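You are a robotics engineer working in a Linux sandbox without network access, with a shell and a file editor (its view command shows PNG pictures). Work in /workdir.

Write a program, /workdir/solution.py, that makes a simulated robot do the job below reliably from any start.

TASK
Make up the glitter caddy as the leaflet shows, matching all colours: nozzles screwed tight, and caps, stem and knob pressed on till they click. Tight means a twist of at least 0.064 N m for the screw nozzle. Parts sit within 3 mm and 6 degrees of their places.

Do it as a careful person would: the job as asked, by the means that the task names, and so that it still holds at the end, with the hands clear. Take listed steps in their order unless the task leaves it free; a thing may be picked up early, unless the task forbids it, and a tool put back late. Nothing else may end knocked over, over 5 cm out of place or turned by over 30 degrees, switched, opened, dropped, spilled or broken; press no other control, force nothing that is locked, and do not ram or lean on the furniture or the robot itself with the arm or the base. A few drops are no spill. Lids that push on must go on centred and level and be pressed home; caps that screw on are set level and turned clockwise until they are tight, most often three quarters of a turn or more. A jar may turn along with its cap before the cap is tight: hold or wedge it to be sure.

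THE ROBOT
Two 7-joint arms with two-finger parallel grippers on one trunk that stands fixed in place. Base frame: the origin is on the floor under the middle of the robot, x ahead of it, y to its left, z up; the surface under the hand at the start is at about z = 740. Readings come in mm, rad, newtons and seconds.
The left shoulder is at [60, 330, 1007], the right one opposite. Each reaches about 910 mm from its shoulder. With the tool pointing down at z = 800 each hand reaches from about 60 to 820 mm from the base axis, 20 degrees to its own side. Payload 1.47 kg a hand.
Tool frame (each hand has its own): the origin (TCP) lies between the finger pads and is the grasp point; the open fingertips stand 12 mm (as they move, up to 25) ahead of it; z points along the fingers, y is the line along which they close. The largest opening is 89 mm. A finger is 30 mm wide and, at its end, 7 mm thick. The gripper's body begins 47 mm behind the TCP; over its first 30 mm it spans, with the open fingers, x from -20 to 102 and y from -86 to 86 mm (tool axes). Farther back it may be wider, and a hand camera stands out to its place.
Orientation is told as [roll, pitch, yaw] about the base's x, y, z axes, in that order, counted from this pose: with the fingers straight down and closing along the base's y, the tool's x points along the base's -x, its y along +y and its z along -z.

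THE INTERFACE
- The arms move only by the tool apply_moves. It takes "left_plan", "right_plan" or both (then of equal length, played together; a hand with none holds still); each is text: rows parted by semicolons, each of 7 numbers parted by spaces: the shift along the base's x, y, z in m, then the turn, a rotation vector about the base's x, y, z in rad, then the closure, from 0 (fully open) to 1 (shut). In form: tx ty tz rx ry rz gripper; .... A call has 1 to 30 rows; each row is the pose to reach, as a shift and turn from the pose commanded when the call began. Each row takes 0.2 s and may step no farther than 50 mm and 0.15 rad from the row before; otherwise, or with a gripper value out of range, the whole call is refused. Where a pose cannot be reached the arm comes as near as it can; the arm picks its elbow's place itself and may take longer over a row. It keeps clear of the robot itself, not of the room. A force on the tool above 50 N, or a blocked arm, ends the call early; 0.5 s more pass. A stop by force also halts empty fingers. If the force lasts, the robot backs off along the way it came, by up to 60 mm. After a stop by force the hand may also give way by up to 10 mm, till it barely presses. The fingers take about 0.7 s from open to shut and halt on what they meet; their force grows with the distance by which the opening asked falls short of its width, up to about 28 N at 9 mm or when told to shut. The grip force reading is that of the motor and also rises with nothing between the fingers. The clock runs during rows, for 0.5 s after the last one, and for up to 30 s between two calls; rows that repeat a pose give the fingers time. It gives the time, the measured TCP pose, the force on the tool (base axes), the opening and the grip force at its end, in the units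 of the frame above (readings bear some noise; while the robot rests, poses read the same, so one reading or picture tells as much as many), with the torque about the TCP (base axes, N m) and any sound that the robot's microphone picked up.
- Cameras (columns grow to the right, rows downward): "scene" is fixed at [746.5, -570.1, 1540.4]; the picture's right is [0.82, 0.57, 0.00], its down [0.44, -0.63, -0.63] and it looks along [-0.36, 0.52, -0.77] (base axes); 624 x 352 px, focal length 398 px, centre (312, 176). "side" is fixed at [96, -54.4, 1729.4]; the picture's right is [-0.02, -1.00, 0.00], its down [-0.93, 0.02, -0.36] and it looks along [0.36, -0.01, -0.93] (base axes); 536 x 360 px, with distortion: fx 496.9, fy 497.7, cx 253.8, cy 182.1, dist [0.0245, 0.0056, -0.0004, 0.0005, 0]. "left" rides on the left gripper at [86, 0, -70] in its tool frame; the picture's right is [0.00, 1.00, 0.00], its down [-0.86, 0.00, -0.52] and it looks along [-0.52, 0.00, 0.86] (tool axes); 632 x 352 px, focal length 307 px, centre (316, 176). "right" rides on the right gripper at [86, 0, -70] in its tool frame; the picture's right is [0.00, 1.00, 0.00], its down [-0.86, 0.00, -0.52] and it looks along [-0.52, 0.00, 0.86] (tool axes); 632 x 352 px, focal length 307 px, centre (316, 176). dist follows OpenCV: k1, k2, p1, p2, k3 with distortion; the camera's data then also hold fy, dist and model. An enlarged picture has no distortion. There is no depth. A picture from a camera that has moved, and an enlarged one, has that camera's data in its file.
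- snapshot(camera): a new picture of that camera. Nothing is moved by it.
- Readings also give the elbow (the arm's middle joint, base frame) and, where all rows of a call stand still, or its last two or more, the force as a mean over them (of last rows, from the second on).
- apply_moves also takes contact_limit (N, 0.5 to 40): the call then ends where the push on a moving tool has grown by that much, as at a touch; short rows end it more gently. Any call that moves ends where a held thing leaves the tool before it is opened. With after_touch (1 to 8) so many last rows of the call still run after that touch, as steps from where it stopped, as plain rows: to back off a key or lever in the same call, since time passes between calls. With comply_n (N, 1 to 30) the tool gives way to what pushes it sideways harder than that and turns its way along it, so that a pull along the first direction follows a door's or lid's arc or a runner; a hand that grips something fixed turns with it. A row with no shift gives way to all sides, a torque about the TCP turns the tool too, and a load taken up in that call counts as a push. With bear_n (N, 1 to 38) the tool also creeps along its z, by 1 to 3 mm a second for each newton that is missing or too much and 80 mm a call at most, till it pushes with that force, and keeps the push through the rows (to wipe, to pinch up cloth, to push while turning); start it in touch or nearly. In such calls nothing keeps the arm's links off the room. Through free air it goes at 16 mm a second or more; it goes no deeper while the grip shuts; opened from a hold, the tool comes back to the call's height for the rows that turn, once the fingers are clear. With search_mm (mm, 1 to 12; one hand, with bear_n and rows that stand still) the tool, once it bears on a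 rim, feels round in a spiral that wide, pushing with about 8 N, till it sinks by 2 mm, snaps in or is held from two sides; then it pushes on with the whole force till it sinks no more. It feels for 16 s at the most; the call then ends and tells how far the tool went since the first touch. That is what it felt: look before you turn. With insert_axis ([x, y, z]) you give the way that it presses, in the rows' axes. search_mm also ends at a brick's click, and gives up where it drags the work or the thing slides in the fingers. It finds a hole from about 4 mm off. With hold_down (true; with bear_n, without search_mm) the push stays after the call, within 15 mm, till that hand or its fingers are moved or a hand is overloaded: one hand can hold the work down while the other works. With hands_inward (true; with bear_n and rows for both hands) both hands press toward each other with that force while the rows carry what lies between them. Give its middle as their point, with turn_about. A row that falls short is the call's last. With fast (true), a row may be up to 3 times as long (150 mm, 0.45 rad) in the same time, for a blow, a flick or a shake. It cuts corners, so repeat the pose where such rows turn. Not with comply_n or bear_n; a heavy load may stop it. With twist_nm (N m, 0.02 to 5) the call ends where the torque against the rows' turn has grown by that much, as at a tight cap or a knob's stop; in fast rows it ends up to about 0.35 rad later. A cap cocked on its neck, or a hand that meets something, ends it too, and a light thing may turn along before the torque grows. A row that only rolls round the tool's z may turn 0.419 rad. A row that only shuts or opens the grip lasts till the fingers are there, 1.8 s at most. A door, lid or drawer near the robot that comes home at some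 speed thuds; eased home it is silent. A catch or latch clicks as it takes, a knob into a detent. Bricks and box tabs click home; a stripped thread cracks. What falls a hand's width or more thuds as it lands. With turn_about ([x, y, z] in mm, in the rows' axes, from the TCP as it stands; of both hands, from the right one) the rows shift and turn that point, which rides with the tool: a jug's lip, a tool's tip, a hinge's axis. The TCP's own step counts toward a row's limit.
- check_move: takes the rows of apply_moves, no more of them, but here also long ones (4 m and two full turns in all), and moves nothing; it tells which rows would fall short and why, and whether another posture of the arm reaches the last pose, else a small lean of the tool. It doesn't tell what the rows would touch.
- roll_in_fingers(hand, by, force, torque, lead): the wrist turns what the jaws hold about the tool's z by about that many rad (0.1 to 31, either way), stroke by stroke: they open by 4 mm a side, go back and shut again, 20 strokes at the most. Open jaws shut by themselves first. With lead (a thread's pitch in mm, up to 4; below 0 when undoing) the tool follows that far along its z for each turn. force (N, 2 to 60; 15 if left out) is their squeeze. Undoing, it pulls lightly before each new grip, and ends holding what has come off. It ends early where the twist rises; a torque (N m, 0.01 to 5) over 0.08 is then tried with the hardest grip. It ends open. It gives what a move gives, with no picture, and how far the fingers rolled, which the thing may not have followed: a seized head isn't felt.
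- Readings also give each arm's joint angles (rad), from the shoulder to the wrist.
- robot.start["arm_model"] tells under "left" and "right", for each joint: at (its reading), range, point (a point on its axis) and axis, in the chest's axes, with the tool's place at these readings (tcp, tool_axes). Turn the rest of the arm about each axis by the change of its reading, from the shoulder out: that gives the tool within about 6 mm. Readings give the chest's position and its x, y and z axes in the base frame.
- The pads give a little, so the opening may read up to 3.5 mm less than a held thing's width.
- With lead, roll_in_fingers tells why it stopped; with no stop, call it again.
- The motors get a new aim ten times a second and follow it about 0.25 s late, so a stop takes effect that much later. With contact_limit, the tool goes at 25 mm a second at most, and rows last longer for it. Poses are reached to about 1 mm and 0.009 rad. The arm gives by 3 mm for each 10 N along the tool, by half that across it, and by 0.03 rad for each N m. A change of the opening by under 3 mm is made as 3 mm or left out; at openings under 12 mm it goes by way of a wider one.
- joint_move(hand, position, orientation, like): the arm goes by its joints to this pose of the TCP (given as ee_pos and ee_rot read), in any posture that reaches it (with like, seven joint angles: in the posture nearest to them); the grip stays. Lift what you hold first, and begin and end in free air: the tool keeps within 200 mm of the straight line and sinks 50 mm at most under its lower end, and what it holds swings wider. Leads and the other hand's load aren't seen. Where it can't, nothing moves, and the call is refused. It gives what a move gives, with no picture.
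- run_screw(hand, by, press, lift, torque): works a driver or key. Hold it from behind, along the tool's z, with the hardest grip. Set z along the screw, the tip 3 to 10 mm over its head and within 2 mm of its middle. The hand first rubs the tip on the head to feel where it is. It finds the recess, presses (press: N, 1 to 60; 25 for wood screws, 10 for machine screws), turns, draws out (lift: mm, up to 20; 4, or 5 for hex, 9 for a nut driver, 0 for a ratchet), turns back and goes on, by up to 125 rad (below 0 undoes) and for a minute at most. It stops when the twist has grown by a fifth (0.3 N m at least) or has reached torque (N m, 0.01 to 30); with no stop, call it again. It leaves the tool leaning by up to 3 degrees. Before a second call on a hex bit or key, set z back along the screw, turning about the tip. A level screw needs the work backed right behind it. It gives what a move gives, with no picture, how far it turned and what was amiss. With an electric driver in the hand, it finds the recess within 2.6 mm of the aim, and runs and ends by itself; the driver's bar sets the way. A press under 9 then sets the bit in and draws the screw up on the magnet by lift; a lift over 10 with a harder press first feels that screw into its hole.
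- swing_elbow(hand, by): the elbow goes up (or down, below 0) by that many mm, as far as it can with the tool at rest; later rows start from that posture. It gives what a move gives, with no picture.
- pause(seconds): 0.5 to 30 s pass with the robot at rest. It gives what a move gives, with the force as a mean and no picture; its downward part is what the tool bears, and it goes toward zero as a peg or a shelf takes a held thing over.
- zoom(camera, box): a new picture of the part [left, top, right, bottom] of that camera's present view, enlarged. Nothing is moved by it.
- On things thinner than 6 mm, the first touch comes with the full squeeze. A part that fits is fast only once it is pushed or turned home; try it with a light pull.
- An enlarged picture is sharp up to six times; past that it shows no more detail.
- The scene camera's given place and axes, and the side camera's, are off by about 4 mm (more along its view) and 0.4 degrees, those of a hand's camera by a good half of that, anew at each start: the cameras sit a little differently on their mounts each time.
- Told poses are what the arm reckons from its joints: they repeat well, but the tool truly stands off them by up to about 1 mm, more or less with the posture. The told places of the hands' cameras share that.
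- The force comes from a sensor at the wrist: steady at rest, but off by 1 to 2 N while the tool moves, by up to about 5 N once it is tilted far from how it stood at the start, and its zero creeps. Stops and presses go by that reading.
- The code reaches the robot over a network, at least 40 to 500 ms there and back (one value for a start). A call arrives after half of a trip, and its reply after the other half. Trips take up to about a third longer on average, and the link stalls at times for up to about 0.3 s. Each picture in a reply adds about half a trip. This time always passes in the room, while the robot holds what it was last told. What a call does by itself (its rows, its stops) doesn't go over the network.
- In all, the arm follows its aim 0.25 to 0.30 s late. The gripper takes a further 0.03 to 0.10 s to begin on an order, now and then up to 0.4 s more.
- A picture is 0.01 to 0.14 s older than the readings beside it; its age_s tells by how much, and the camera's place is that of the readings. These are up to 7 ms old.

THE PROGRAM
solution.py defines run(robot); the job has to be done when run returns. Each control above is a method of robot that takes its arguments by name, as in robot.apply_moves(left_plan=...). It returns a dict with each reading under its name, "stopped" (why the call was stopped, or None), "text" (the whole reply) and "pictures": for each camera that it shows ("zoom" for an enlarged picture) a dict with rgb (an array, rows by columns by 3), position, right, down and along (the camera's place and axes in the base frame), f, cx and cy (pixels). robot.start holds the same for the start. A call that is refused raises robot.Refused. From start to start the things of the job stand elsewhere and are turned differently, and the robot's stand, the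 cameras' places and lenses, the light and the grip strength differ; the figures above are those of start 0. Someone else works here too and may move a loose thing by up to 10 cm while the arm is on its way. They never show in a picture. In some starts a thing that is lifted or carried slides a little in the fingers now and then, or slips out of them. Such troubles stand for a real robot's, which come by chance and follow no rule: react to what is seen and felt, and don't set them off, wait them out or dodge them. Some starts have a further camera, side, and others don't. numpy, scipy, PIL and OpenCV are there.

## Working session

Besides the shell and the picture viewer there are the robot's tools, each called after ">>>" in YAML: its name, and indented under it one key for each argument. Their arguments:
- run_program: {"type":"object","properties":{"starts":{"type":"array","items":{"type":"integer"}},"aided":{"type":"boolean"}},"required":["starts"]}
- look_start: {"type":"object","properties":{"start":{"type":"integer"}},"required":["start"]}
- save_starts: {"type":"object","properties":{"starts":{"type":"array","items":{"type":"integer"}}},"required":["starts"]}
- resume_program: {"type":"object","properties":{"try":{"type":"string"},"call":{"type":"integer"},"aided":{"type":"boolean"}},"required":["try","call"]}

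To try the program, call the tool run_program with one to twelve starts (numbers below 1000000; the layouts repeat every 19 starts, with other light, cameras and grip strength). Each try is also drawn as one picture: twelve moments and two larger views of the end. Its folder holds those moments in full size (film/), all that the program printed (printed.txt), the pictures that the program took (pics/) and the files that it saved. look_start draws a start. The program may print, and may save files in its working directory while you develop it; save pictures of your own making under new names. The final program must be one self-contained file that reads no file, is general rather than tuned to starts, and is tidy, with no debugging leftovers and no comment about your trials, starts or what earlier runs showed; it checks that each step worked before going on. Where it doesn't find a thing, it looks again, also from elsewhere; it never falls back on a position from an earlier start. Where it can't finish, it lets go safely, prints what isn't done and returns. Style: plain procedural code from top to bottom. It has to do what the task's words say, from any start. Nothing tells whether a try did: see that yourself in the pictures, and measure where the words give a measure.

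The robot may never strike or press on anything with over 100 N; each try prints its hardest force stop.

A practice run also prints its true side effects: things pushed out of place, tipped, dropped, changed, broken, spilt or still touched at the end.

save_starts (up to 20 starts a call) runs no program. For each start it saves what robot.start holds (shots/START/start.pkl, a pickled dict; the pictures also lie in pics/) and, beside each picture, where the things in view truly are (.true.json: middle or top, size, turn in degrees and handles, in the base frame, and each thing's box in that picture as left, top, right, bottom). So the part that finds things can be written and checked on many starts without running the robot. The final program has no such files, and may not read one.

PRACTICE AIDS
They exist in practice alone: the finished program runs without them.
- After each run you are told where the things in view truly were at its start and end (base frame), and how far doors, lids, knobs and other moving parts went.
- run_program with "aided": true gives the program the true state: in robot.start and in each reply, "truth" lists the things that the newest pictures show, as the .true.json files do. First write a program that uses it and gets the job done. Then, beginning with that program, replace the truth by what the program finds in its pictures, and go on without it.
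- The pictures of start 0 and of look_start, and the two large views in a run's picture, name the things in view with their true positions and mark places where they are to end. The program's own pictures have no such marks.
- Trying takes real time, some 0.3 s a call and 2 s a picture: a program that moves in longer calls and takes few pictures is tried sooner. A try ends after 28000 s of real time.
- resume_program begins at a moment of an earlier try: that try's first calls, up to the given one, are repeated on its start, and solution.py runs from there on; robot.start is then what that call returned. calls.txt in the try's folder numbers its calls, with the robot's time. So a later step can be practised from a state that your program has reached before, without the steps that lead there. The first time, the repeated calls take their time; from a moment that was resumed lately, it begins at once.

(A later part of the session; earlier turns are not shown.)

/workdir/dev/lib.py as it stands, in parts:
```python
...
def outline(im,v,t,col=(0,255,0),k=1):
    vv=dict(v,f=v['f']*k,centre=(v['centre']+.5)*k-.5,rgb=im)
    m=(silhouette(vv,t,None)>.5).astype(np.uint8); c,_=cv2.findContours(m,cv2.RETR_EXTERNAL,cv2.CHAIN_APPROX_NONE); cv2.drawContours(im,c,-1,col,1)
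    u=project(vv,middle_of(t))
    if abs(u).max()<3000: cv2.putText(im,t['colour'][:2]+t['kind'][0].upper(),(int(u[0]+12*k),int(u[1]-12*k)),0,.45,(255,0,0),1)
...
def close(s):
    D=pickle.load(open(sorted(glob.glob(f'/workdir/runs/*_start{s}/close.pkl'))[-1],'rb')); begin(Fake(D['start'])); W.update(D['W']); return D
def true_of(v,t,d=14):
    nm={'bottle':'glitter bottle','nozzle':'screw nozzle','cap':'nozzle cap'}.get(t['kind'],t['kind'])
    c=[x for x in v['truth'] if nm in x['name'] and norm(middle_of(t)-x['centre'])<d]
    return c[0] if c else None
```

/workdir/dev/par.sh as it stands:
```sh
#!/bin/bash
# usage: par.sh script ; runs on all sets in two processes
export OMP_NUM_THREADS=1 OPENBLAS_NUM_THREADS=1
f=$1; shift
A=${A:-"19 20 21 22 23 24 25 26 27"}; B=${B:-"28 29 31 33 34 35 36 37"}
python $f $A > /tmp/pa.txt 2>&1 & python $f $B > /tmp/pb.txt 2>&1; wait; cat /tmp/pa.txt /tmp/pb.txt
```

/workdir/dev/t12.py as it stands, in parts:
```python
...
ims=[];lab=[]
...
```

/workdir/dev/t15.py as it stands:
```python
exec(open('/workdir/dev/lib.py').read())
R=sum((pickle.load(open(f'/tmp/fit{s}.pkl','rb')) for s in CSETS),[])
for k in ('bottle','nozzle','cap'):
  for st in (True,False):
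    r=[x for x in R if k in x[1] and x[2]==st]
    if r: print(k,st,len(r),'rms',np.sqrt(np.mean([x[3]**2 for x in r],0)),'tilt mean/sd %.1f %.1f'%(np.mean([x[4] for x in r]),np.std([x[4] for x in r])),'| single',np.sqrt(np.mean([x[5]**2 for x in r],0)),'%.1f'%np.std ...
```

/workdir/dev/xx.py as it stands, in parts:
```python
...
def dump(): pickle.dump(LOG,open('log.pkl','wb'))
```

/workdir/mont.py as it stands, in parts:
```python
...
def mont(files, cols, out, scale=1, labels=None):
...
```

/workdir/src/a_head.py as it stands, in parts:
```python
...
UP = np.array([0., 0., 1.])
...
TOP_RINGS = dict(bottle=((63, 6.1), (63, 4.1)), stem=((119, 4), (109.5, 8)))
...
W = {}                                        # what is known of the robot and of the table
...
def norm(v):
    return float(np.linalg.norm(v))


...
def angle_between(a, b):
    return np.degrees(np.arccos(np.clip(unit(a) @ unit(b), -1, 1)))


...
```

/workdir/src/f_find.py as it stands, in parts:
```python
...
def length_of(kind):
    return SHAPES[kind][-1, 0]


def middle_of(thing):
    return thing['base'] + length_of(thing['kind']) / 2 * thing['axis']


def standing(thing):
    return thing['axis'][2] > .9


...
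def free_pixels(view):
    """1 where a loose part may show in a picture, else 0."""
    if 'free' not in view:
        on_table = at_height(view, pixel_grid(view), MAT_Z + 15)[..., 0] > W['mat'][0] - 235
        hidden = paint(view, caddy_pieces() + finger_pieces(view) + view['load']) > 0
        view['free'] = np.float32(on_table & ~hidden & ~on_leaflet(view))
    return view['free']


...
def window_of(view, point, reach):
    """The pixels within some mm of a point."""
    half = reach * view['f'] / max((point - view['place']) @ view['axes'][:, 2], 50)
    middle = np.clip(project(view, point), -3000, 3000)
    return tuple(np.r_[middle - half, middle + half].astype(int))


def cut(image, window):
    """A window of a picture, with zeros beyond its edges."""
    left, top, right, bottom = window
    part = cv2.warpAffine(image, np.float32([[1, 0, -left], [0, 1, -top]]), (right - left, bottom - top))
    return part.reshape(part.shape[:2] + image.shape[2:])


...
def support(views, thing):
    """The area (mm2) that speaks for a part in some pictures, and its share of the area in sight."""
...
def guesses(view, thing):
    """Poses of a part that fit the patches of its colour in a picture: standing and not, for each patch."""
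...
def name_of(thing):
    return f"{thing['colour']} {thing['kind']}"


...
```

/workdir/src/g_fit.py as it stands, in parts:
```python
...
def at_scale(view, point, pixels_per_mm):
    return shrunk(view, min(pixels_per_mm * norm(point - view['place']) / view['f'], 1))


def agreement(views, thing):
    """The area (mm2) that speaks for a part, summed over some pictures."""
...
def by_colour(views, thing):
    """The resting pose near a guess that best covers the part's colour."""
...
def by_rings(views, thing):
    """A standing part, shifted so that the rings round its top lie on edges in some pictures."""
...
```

View /workdir/v/a.png

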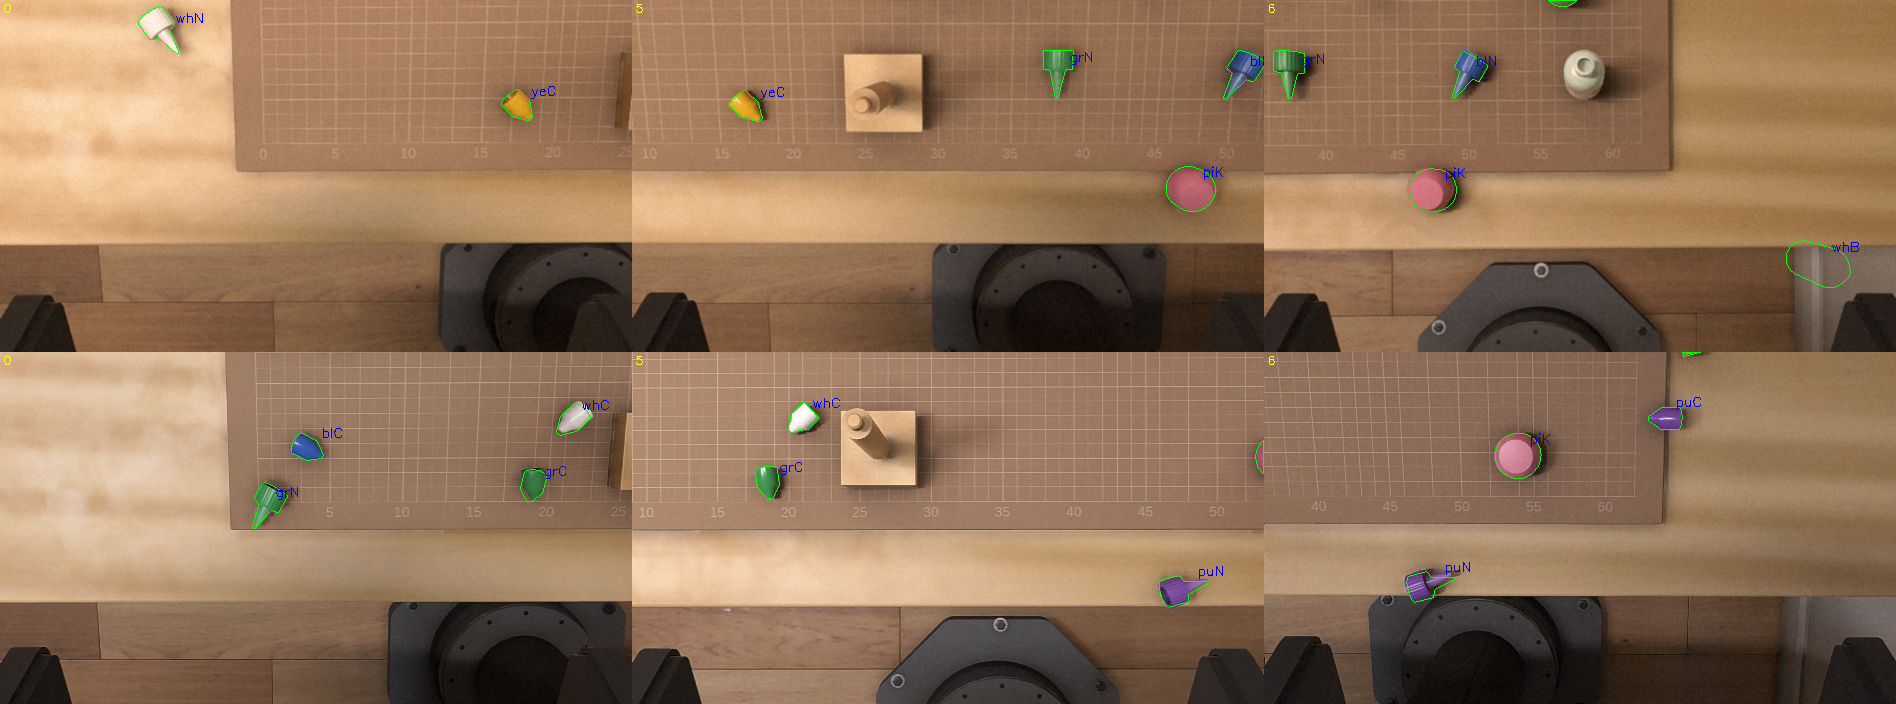

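```bash
cd /workdir && sed -i "s/on_table = at_height(view, pixel_grid(view), MAT_Z + 15)\[..., 0\] > W\['mat'\]\[0\] - 235/on_table = at_height(view, pixel_grid(view), TABLE_Z)[..., 0] > W['mat'][0] - MAT_HALF[0] - FRONT_GAP/" src/f_find.py && sed -i "s/^WALL_GAP = 681.  *# .*/FRONT_GAP, WALL_GAP = 50., 681.               # table before the mat; from the mat's middle to the wall on the right/" src/a_head.py && cat >> src/g_fit.py <<'E'


def refit(views, thing):
    """A part's pose in some close pictures, or None if it is not about where it was."""
    centre = middle_of(thing)
    coarse, fine = ([at_scale(view, centre, scale) for view in views] for scale in (1.5, 3))
    near = [guess for view in coarse for guess in guesses(view, thing) if norm(middle_of(guess) - centre) < 25]
    best = {}
    for guess in sorted([thing] + near, key=lambda guess: agreement(coarse, guess)):
        best[standing(guess)] = guess
    found = max((by_colour(fine, guess) for guess in best.values()), key=lambda guess: agreement(fine, guess))
    found['shares'] = [support([view], found)[1] for view in fine]
    return by_rings(views, found) if standing(found) and found['kind'] in TOP_RINGS else found
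E
cat > dev/t14.py <<'E'
exec(open('/workdir/dev/lib.py').read())
import time
for s in [int(a) for a in sys.argv[1:]]:
    D=close(s); R=[]; ims=[]; lab=[]; t0=time.time()
    for t in W['things']:
        V=[v for v in D['log'] if 'thing' in v and name_of(v['thing'])==name_of(t)]
        if not V or t['kind']=='stem': continue
        f1=refit(V[:1],t); f=refit(V,t)
        if min(f['shares'])<.4: print(s,name_of(t),'shares',np.array(f['shares']))
        x=true_of(V[-1],f)
        if x:
            e=middle_of(f)-x['centre']; dt=angle_between(f['axis'],UP)-x['tilt']; d1=angle_between(f1['axis'],UP)-x['tilt']
            R.append((s,name_of(t),standing(f),e,dt,middle_of(f1)-x['centre'],d1,middle_of(f)-x['centre'],x['tilt']))
            if norm(e[:2])>1.6 or abs(dt)>6: print(s,name_of(t),'true',x['centre'],x['tilt'],'err',e,round(dt),'single',round(d1))
        for v in V:
            im=v['rgb'][...,::-1].copy(); outline(im,v,dict(f,colour='  ')); ims.append(cv2.resize(cut(im,window_of(v,middle_of(f),length_of(f['kind'])/2+8)),(190,190),interpolation=cv2.INTER_AREA)); lab.append(name_of(t))
    mont(ims,10,f'v/fit{s}.png',1,lab); pickle.dump(R,open(f'/tmp/fit{s}.pkl','wb')); print(s,'%.0fs'%(time.time()-t0))
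E
A="38 39 40 44 45" B="49 51 53 55 56" dev/par.sh dev/t14.py | sed 's/np.float64//g'; python dev/t15.py
```

```text
38 white nozzle shares [-0.35  0.91]
38 27s
39 blue bottle true [589.0, 234.0, 761.0] 72 err [-1.73 -0.36 -0.62] 2 single 2
39 white bottle shares [0.52 0.22]
39 green nozzle shares [-0.59  0.89]
39 30s
40 white bottle shares [0.39 0.4 ]
40 blue nozzle shares [ 0.96 -0.6 ]
40 24s
44 white bottle shares [0.39 0.23]
44 green cap shares [ 0.87 -0.6 ]
44 22s
45 red bottle true [588.0, 130.0, 762.0] 69 err [ 0.15  0.05 -0.99] 7 single 3
45 purple nozzle true [379.0, 4.0, 756.0] 90 err [-0.48 -0.12 -0.64] 6 single 7
45 25s
49 white bottle shares [0. 0.]
49 blue cap true [536.0, 377.0, 753.0] 90 err [-0.49 -0.47  0.62] 6 single 2
49 25s
51 red bottle true [689.0, 222.0, 760.0] 74 err [-0.87 -0.96 -1.05] 15 single 19
51 white bottle shares [0.37 0.23]
51 blue cap shares [ 0.87 -0.6 ]
51 22s
53 white bottle shares [0.47 0.36]
53 yellow cap true [271.0, 174.0, 747.0] 90 err [-0.28 -0.04  0.62] 9 single 9
53 white cap shares [0.63 0.24]
53 25s
55 27s
56 white bottle shares [0.34 0.35]
56 22s
bottle True 48 rms [0.4  0.61 0.5 ] tilt mean/sd 0.0 0.0 | single [ 5.35  9.09 11.12] 52.0 | colour [0.4  0.61 0.5 ]
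bottle False 10 rms [0.93 0.4  1.09] tilt mean/sd 3.3 4.6 | single [1.18 0.84 1.34] 5.5 | colour [0.93 0.4  1.09]
nozzle True 1 rms [0.24 0.03 0.5 ] tilt mean/sd 0.0 0.0 | single [5.09 2.8  7.39] 0.0 | colour [0.24 0.03 0.5 ]
nozzle False 48 rms [0.43 0.56 0.34] tilt mean/sd 1.2 1.6 | single [0.57 0.69 1.32] 9.2 | colour [0.43 0.56 0.34]
cap False 38 rms [0.5  0.69 0.56] tilt mean/sd 1.1 2.0 | single [0.54 0.71 0.57] 6.0 | colour [0.5  0.69 0.56]
```

```bash
cd /workdir; wc -l src/*.py; cat src/a_head.py src/b_arm.py
```

```text
  112 src/a_head.py
  138 src/b_arm.py
  166 src/c_move.py
  112 src/d_cam.py
  193 src/e_caddy.py
  218 src/f_find.py
   70 src/g_fit.py
   69 src/h_look.py
 1078 total
"""Make up the glitter caddy: bottles, nozzles, caps, stem and knob, in the leaflet's order.

Lengths are in mm and angles in degrees, unless they are joint angles or rotation vectors.
Every part is a body of revolution: its pose is the middle of its base and its axis.
"""
import cv2
import numpy as np
from scipy.ndimage import gaussian_filter1d
from scipy.optimize import least_squares
from scipy.spatial.transform import Rotation

COLOURS = ('green', 'yellow', 'red', 'white', 'purple', 'blue')    # as the leaflet takes them
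CUPS = ('red', 'white', 'purple', 'blue', 'green', 'yellow')       # anticlockwise from above
HANDS = ('left', 'right')
UP = np.array([0., 0., 1.])
STILL = np.zeros(3)

# Colours as seen from white: hue, its spread, and the least and the most depth.
HUES = dict(red=(8, 22, .62, 9), pink=(20, 11, .22, .72), purple=(60, 27, .25, 9), blue=(128, 35, .22, 9),
            green=(212, 33, .28, 9), yellow=(283, 24, .33, 9))

# Outlines as (height above the base, radius).
SHAPES = {
    'bottle': np.array([(0, 10.6), (2, 12.6), (43, 12.6), (47, 12.6), (51, 11), (54, 7), (54, 6.1), (63, 6.1)]),
    'nozzle': np.array([(0, 9.75), (12.6, 9.75), (12.6, 5.3), (31, 1.1)]),
    'cap': np.array([(0, 7.55), (11.4, 7.55), (16.4, 4.1), (20.7, 2)]),
    'knob': np.array([(0, 12), (3.2, 15), (15.5, 15), (20.1, 11.4)]),
    'stem': np.array([(0, 4), (17, 4), (17, 8), (109.5, 8), (109.5, 4), (119, 4)]),
}
TOP_RINGS = dict(bottle=((63, 6.1), (63, 4.1)), stem=((119, 4), (109.5, 8)))
ELEVATIONS = dict(bottle=(0, 17), nozzle=(0, -25), cap=(0, -28), knob=(0,), stem=(0,))    # lying, and leaning or tipped
TABLE_Z, MAT_Z, BLOCK_Z = 740., 746., 762.
FLOOR_Z, HUB_Z, RIM_Z = 758.3, 776., 778.                                # the caddy
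SEAT_Z = dict(bottle=FLOOR_Z, nozzle=810.5, cap=824.3, stem=758.7, knob=869.4)    # when at home
MAT_HALF = np.array([160., 330.])
DISC_R, RING_R, CUP_R, BORE_R, HUB_R, HOLE_R = 78., 55.1, 17.3, 13.2, 12.2, 4.9
BOARD_HALF, BOARD_LENGTH, BOARD_LEAN = 207., 300., 30.                   # the leaflet
FRONT_GAP, WALL_GAP = 50., 681.               # table before the mat; from the mat's middle to the wall on the right
TRAVEL_Z = 895.                               # nothing on the table but the leaflet is as high
LENS = np.array([85.7, 0., -70.])             # a hand's camera and its line of sight, tool frame
SIGHT = np.array([-.517, 0., .856])

W = {}                                        # what is known of the robot and of the table


class Trouble(Exception):
    """A step did not work out."""


# ---------------------------------------------------------------- geometry

def unit(v):
    v = np.asarray(v, float)
    return v / np.maximum(np.linalg.norm(v, axis=-1, keepdims=True), 1e-12)


def norm(v):
    return float(np.linalg.norm(v))


def turn(w):
    return cv2.Rodrigues(np.asarray(w, float))[0]


def rotvec(R):
    return Rotation.from_matrix(R).as_rotvec()


def wrap(angle):
    return (angle + 180) % 360 - 180


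def heading(az):
    return np.array([np.cos(np.radians(az)), np.sin(np.radians(az)), 0.])


def bearing(v):
    return np.degrees(np.arctan2(v[1], v[0]))


def angle_between(a, b):
    return np.degrees(np.arccos(np.clip(unit(a) @ unit(b), -1, 1)))


def swing(a, b):
    """The least rotation that takes direction a to direction b."""
    return turn(unit(np.cross(a, b)) * np.radians(angle_between(a, b)))


def across(axis):
    first = unit(np.cross(axis, [.3, .5, .81]))
    return first, np.cross(axis, first)


def frame(az, tilt=0.):
    """Tool axes with the camera on the side az and the fingers tilted toward that side."""
    c, s = np.cos(np.radians(tilt)), np.sin(np.radians(tilt))
    x, z = heading(az) * c + UP * s, heading(az) * s - UP * c
    return np.column_stack([x, np.cross(z, x), z])


def az_tilt(R):
    az = bearing(R[:, 1]) + 90
    return az, np.degrees(np.arctan2(R[:, 2] @ heading(az), -R[2, 2]))


def aim(point, az, distance, tilt):
    """The tool pose that puts a point in the middle of the hand's picture."""
    R = frame(az, tilt)
    return point - R @ (LENS + distance * SIGHT), R


# ---------------------------------------------------------------- the arms' reach

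def forward(hand, q):
    """TCP, tool axes, and a point on and the direction of each joint's axis."""
    model = W['arms'][hand]
    R, t, points, axes = np.eye(3), W['chest'], [], []
    for point, axis, angle in zip(model['point'], model['axis'], q - model['at']):
        points.append(R @ point + t)
        axes.append(R @ axis)
        R = R @ turn(axis * angle)
        t = points[-1] - R @ point
    return R @ model['tcp'] + t, R @ model['tool_axes'].T, np.array(points), np.array(axes)


def shoulder(hand):
    return W['chest'] + W['arms'][hand]['point'][0]


def outward(hand, p):
    return bearing(p - shoulder(hand))


def berth(hand):
    """Where a hand waits while the other one works."""
    return np.array([330, 500 if hand == 'left' else max(-480, W['wall'] + 165), 1100.])


def posture(hand, p, R):
    """Joint angles that reach a pose with the elbow up, or None."""
    if norm(p - 247 * R[:, 2] - shoulder(hand)) > 740:
        return None
    side = 1 if hand == 'left' else -1
    out = outward(hand, p)
    low, high = W['arms'][hand]['range'].T
    q = np.array([-side * np.radians(out), 0, 0, 2, 0, 1.1, side * np.radians(wrap(az_tilt(R)[0] - out))])
    for _ in range(30):
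        tcp, Q, points, axes = forward(hand, q)
        error = np.r_[(p - tcp) / 300, cv2.Rodrigues(R @ Q.T)[0].ravel()]
        J = np.vstack([np.cross(axes, tcp - points).T / 300, axes.T])
        free = np.linalg.svd(J)[2][-1]
        step = J.T @ np.linalg.solve(J @ J.T + 1e-3 * np.eye(6), error) - free * (free @ (q * [0, 0, .5, 0, .1, 0, 0]))
        q = np.clip(q + step / max(1, np.abs(step).max() / .4), low + .1, high - .1)
        if np.abs(step).max() < .005:
            break
    return q if norm(error) < .01 else None


def strain(hand, p, R):
    """How awkward a pose is for an arm: near 0 if easy, infinite if it is not to be taken."""
    q = posture(hand, p, R)
    if q is None:
        return np.inf
    points = forward(hand, q)[2]
    wrist, elbow, other = points[5], points[3], HANDS[hand == 'left']
    spare = np.array([(2.8 - abs(q[6])) / .7, (1.9 - abs(q[4])) / .7, (q[5] - .25) / .5, (q[1] + 1.1) / .5,
                      (700 - norm(wrist - shoulder(hand))) / 70, (2.9 - q[3]) / .4,
                      (min(wrist[1], elbow[1] - 10) - W['wall'] - 120) / 30,
                      (wrist[2] - MAT_Z - 75) / 20, (board_gap(wrist) - 85) / 40,
                      (min(norm((at - berth(other))[:2]) for at in (wrist, p)) - 230) / 60,
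                      (norm((wrist - shoulder(other))[:2]) - 270) / 60])
    crossing = max(-wrist[1] if hand == 'left' else wrist[1], 0) / 200
    return np.inf if spare.min() < 0 else float((np.maximum(1 - spare, 0) ** 2).sum() + crossing)


# ---------------------------------------------------------------- room for the hand

def fingertip(opening):
    """How far the fingertips stand ahead of the TCP."""
    return -29.9 + np.sqrt(55 ** 2 - (opening / 2 - 9) ** 2)


def hand_boxes(opening):
    """One half (y > 0) of the hand as boxes: lowest and highest corner, tool frame."""
    half, tip = opening / 2, fingertip(opening)
    return np.array([[(-15, half, tip - 12), (15, half + 7.5, tip)],
                     [(-15, half, tip - 38), (15, half + 16, tip - 10)],
                     [(-17, half, tip - 56), (17, half + 24, tip - 36)],
                     [(-20, 0, -100), (20, half + 41.5, tip - 54)],
                     [(-38, 0, -150), (38, 52, -75)],
                     [(66, 0, -105), (118, 24, -58)],
                     [(38, 0, -160), (110, 16, -100)],
                     [(-48, 0, -290), (48, 48, -150)]], float)


def hand_corners(p, R, opening):
    pick = np.indices((2, 2, 2)).reshape(3, -1).T
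    corners = hand_boxes(opening)[:, pick, [0, 1, 2]].reshape(-1, 3)
    return p + np.vstack([corners, corners * [1, -1, 1]]) @ R.T


def balls_of(kind, base, axis):
    """Balls (x, y, z, r) that fill a part."""
    shape = SHAPES[kind]
    heights = np.arange(5, shape[-1, 0], 5.)
    return np.c_[base + heights[:, None] * axis, np.interp(heights, *shape.T)]


def board_gap(points):
    """Distance of points from the leaflet."""
    if 'board' not in W:
        return np.full(np.shape(points)[:-1], np.inf)
    foot, axes = W['board']
    local = (points - foot) @ axes
    return np.linalg.norm(local - np.clip(local, [-BOARD_HALF, 0, -150], [BOARD_HALF, BOARD_LENGTH, 0]), axis=-1)


def obstacles(but=()):
    """Balls that fill all that is known to be on the table, apart from some things."""
    balls = [balls_of(t['kind'], t['base'], t['axis']) for t in W['things'] + list(W['fitted'].values())
             if not any(t is other for other in but)]
    if 'caddy' in W:
        middle = np.r_[W['caddy'][:2], FLOOR_Z - 6]
        balls.append([[*middle + (DISC_R - 5) * heading(az), 6] for az in range(0, 360, 6)])
        for centre in [cup(colour) for colour in CUPS]:
            balls.append([[*centre + 13 * heading(az) + 15 * UP, 5] for az in range(0, 360, 40)])
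        balls.append([[*W['caddy'][:2], HUB_Z - 11, 14]])
    if 'block' in W:
        balls.append([[*W['block'] + 22 * heading(az), 14] for az in range(0, 360, 30)])
    return np.vstack(balls + [[[0, 0, 0, 1]]])


def gap(some, others):
    """The least distance between two sets of balls."""
    apart = np.linalg.norm(some[:, None, :3] - others[:, :3], axis=2) - some[:, 3:] - others[:, 3]
    return apart.min(initial=np.inf)


def clearance(p, R, opening, balls):
    """The least distance of the hand from the balls, the leaflet and the wall."""
    local = (balls[:, :3] - p) @ R
    local[:, 1] = np.abs(local[:, 1])
    boxes = hand_boxes(opening)
    beyond = np.maximum(boxes[:, :1] - local, local - boxes[:, 1:])
    gaps = np.linalg.norm(np.maximum(beyond, 0), axis=2) + np.minimum(beyond.max(2), 0) - balls[:, 3]
    corners = hand_corners(p, R, opening)
    return min(gaps.min(), board_gap(corners).min() - 1, corners[:, 1].min() - W['wall'] - 20)
```

```bash
cd /workdir; cat src/c_move.py src/d_cam.py
```

```text
# ---------------------------------------------------------------- moving

def call(control, **arguments):
    try:
        reply = getattr(W['robot'], control)(**arguments)
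    except W['robot'].Refused as refusal:
        raise Trouble(f'{control} was refused: {refusal}')
    if 'left_ee_pos' in reply:
        W['now'] = reply
    W['clicks'] += any(sound in str(reply.get('heard')) for sound in ('snap', 'click'))
    return reply


def reading(hand, name):
    return np.array(W['now'][f'{hand}_{name}'], float)


def pose(hand):
    return reading(hand, 'ee_pos'), Rotation.from_euler('xyz', reading(hand, 'ee_rot')).as_matrix() * [-1, 1, -1]


def plan_text(rows):
    return '; '.join(' '.join(f'{v:.5f}' for v in (*np.divide(shift, 1000), *w, np.clip(1 - opening / 89, 0, 1)))
                     for shift, w, opening in rows)


def play(hand, rows, **options):
    """One call with rows of (shift, turn, opening); gives the reason of a stop, or None."""
    W['opening'][hand] = rows[-1][2]
    return call('apply_moves', **{hand + '_plan': plan_text(rows)}, **options)['stopped']


def set_fingers(hand, opening):
    play(hand, [(STILL, STILL, opening)])
    return float(reading(hand, 'width'))


def nudge(hand, shift, step=45., **options):
    """A straight shift from the commanded pose."""
    count = int(np.clip(np.ceil(norm(shift) / step), 1, 30))
    return play(hand, [(shift * k / count, STILL, W['opening'][hand]) for k in range(1, count + 1)], **options)


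def follow(hand, poses, settle=0, opening=None):
    """Go straight from pose to pose; then move the fingers, if an opening is given."""
    here, Q = pose(hand)
    rows, last = [], np.zeros(6)
    for p, R in poses:
        goal = np.r_[p - here, rotvec(R @ Q.T)]
        count = int(max(norm((goal - last)[:3]) / 48, norm((goal - last)[3:]) / .145)) + 1
        rows += [(row[:3], row[3:], W['opening'][hand]) for row in np.linspace(last, goal, count + 1)[1:]]
        last = goal
    if opening is not None:
        rows.append((last[:3], last[3:], opening))
    stopped = play(hand, rows + rows[-1:] * settle)
    if stopped:
        raise Trouble(stopped)


def home_in(hand, p, R):
    """Go straight to a pose nearby and take out what the arm lags by."""
    for _ in range(2):
        if norm(pose(hand)[0] - p) > .3 or norm(rotvec(pose(hand)[1] @ R.T)) > .006:
            follow(hand, [(p, R)], 1)


def load(hand, p, R):
    """Balls that fill what a hand holds, with the hand at a pose."""
    part = W['held'][hand]
    return balls_of(part['kind'], p + R @ part['base'], R @ part['axis']) if part else np.empty((0, 4))


def extremes(hand, p, R):
    balls = load(hand, p, R)
    return np.vstack([hand_corners(p, R, W['opening'][hand]), balls[:, :3] - balls[:, 3:] * UP])


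def way_up(hand, p, R, floor):
    """Poses that lead from p to where the hand and its load are above a height; far out, drawn inward."""
    rise = max(floor - extremes(hand, p, R)[:, 2].min(), 0)
    for inward in (0, 20, 40, 70):
        top = p + UP * rise - inward * heading(outward(hand, p))
        if posture(hand, top, R) is not None and norm(top - 247 * R[:, 2] - shoulder(hand)) < 695:
            break
    return [(p + UP * min(rise, 70), R)] * (inward > 0) + [(top, R)]


def swing_clear(hand, q0, q1):
    """Whether turning the joints evenly keeps the arm off the things, the leaflet and the wall."""
    for q in np.linspace(q0, q1, 17)[1:-1]:
        p, R, points, _ = forward(hand, q)
        corners = extremes(hand, p, R)
        if (corners[:, 2].min() < TRAVEL_Z or board_gap(corners).min() < 15
                or min(corners[:, 1].min(), points[3:, 1].min() - 103) < W['wall'] + 15):
            return False
    return True


def line_clear(hand, p, R, q):
    """Whether a pose is near enough, and the way to it free enough, to go there straight."""
    here, Q = pose(hand)
    w, balls = rotvec(R @ Q.T), obstacles()
    if norm(p - here) > 220 or norm(w) > 1.7 or np.abs(q - reading(hand, 'joint angles'))[[2, 6]].max() > .9:
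        return False
    for s in np.linspace(0, 1, 10)[1:-1]:
        at, turned = here + s * (p - here), turn(s * w) @ Q
        if (min(clearance(at, turned, W['opening'][hand], balls), gap(load(hand, at, turned), balls)) < 8
                or extremes(hand, at, turned)[:, 2].min() < MAT_Z + 15):
            return False
    return True


def by_joints(hand, p, R, q):
    orientation = Rotation.from_matrix(R * [-1, 1, -1]).as_euler('xyz')
    reply = call('joint_move', hand=hand, position=p.tolist(), orientation=orientation.tolist(), like=q.tolist())
    if reply['stopped']:
        raise Trouble(reply['stopped'])


def go(hand, p, R, opening=None, settle=0):
    """Go to a pose: straight if it is near, else up, over by the joints and down."""
    q = posture(hand, p, R)
    if q is None:
        raise Trouble('a pose is out of reach')
    if opening is not None and abs(opening - W['opening'][hand]) < 1:
        opening = None
    if opening is None and line_clear(hand, p, R, q):
        return follow(hand, [(p, R)], settle)
    for floor in TRAVEL_Z + np.array([10, 40, 80, 130]):
        rising, sinking = way_up(hand, *pose(hand), floor), way_up(hand, p, R, floor)[::-1]
        if opening is not None or norm(rising[-1][0] - pose(hand)[0]) > 3:
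            follow(hand, rising, 0, opening)
        opening, q = None, posture(hand, *sinking[0])
        if q is not None and swing_clear(hand, reading(hand, 'joint angles'), q):
            by_joints(hand, *sinking[0], q)
            if settle or norm(sinking[0][0] - p) > 1:
                follow(hand, sinking[1:] + [(p, R)], settle)
            return
    raise Trouble('there is no free way to a pose')


def park(hand):
    if not W['parked'][hand]:
        go(hand, berth(hand), frame(0))
        W['parked'][hand] = True


def travel(hand, p, R, opening=None, settle=0):
    """Go to a pose, with the other arm out of the way."""
    park(HANDS[hand == 'left'])
    W['parked'][hand] = False
    go(hand, p, R, opening, settle)
    if norm(pose(hand)[0] - p) > 8 or norm(rotvec(pose(hand)[1] @ R.T)) > .06:
        raise Trouble('the arm fell short')


def begin(robot):
    arms = {hand: {key: np.array(value, float) for key, value in robot.start['arm_model'][hand].items()}
            for hand in HANDS}
    W.clear()
    W.update(robot=robot, now=robot.start, arms=arms, chest=np.array(robot.start['chest position'], float),
             wall=-480., clicks=0, things=[], fitted={}, tint={}, opening=dict.fromkeys(HANDS, 89.),
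             held=dict.fromkeys(HANDS), parked=dict.fromkeys(HANDS, False),
             mount={hand: np.zeros(7) for hand in HANDS})


# ---------------------------------------------------------------- cameras

def camera(picture, hand=None):
    """A picture with its camera's place, its axes as columns and its lens, as they are told."""
    axes = Rotation.from_matrix(np.column_stack([picture[key] for key in ('right', 'down', 'along')])).as_matrix()
    return dict(rgb=picture['rgb'], hand=hand, place=np.array(picture['position'], float), axes=axes,
                f=float(picture['f']), centre=np.array([picture['cx'], picture['cy']]) - .5)


def corrected(view, mount):
    """The same with the camera shifted, turned and scaled on its mount."""
    return dict(view, place=view['place'] + view['axes'] @ mount[:3], axes=view['axes'] @ turn(mount[3:6]),
                f=view['f'] * (1 + mount[6]))


def project(view, points):
    local = (points - view['place']) @ view['axes']
    return view['centre'] + view['f'] * local[..., :2] / np.maximum(local[..., 2:], 1)


def ray(view, pixels):
    flat = (np.asarray(pixels, float) - view['centre']) / view['f']
    return flat @ view['axes'][:, :2].T + view['axes'][:, 2]


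def at_height(view, pixels, z):
    rays = ray(view, pixels)
    return view['place'] + rays * (z - view['place'][2]) / np.minimum(rays[..., 2:], -1e-3)


def sample(image, pixels, outside=0):
    pixels = np.asarray(pixels, np.float32)
    flat = pixels.reshape(-1, pixels.shape[-2], 2)
    values = cv2.remap(image, flat, None, cv2.INTER_LINEAR, borderValue=[outside] * 3)
    return values.reshape(pixels.shape[:-1] + image.shape[2:])


def log_rgb(view, blur):
    return np.log(cv2.GaussianBlur(view['rgb'].astype(np.float32), (0, 0), blur) + 4)


def find_mat(views):
    """The middle of the mat: its border parts a redder inside from the yellower wood."""
    xs, ys = np.arange(50, 950, 2.), np.arange(-650, 750, 2.)
    plane = np.stack([*np.meshgrid(xs, ys, indexing='ij'), np.full((len(xs), len(ys)), MAT_Z - 1)], -1)
    score = np.zeros(plane.shape[:2])
    for view in views:
        redness = sample(log_rgb(view, .8) @ np.float32([1, -2, 1]), project(view, plane), np.nan)
        for axis in (0, 1):
            step = np.nan_to_num(np.roll(redness, 2, axis) - np.roll(redness, -2, axis))
            step = np.clip(step, -.12, .12) * (np.abs(step) < .4)
            length, half = int(MAT_HALF[1 - axis]), int(MAT_HALF[axis] / 2)
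            step = cv2.blur(step, (1, length) if axis else (length, 1), borderType=cv2.BORDER_CONSTANT) * length
            score += np.roll(step, -half, axis) - np.roll(step, half, axis)
    score[:100], score[-100:], score[:, :180], score[:, -180:] = 0, 0, 0, 0
    best = np.unravel_index(score.argmax(), score.shape)
    return np.r_[plane[best][:2], MAT_Z], score[best]


def board_axes(yaw):
    """Along the leaflet's foot, up its face, and out of its face."""
    slope = heading(yaw) * np.sin(np.radians(BOARD_LEAN)) + UP * np.cos(np.radians(BOARD_LEAN))
    return np.column_stack([heading(yaw - 90), slope, np.cross(heading(yaw - 90), slope)])


def find_board(views):
    """The leaflet behind the mat: its border parts white paper from the wood."""
    border = [(x, 0, 0, 1) for x in np.linspace(-195, 195, 40)]
    border += [(side * BOARD_HALF, y, -side, 0) for side in (-1, 1) for y in np.linspace(10, 200, 20)]
    border = np.array(border)
    feet = np.stack(np.meshgrid(np.arange(180, 250, 2.), np.arange(-120, 121, 4.), TABLE_Z + 2 - MAT_Z), -1)
    feet = W['mat'] + feet.reshape(-1, 1, 3)
    whiteness = [log_rgb(view, .7) @ np.float32([-1, 0, 1]) for view in views]
    found = []
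    for yaw in np.arange(-10, 10.1, 1):
        axes, score = board_axes(yaw), 0
        for view, white in zip(views, whiteness):
            inner, outer = (sample(white, project(view, feet + (border[:, :2] + k * border[:, 2:]) @ axes.T[:2]), np.nan)
                            for k in (3, -3))
            score += np.clip(np.nan_to_num(inner - outer), -.3, .3).sum(1)
        found.append((score.max(), feet[score.argmax(), 0], axes))
    return max(found, key=lambda item: item[0])[1:]


def picture_of(hand, point, zoom):
    """An enlarged picture round a point, by a hand's camera."""
    p, R = pose(hand)
    local = R.T @ (point - p) - LENS
    half = np.array([316., 176.])
    middle = half + 307 * np.array([local[1], local @ np.cross(SIGHT, [0, 1, 0])]) / max(local @ SIGHT, 1)
    middle = np.clip(middle, half / zoom, 2 * half - half / zoom)
    box = np.r_[middle - half / zoom, middle + half / zoom].tolist()
    view = camera(call('zoom', camera=hand, box=box)['pictures']['zoom'], hand)
    part = W['held'][hand]
    view.update(tool=(p, R), opening=float(reading(hand, 'width')),
                load=pieces_of(part['kind'], p + R @ part['base'], R @ part['axis'], 4) if part else [])
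    return corrected(view, W['mount'][hand])


def viewpoints(point, distance, hands, azimuths, tilts, but=()):
    """Poses from which a point can be seen, the best first; the earlier tilts are preferred."""
    balls, found = obstacles(but), []
    for hand in hands:
        here = az_tilt(pose(hand)[1])[0]
        for rank, tilt in enumerate(tilts):
            for az in azimuths:
                p, R = aim(point, az, distance, tilt)
                if clearance(p, R, 89, balls) > 12:
                    cost = strain(hand, p, R) + .3 * rank + abs(wrap(az - here)) / 900 + .25 * W['parked'][hand]
                    found += [(cost, hand, p, R)] * int(cost < np.inf)
    return [item[1:] for item in sorted(found, key=lambda item: item[0])]
```

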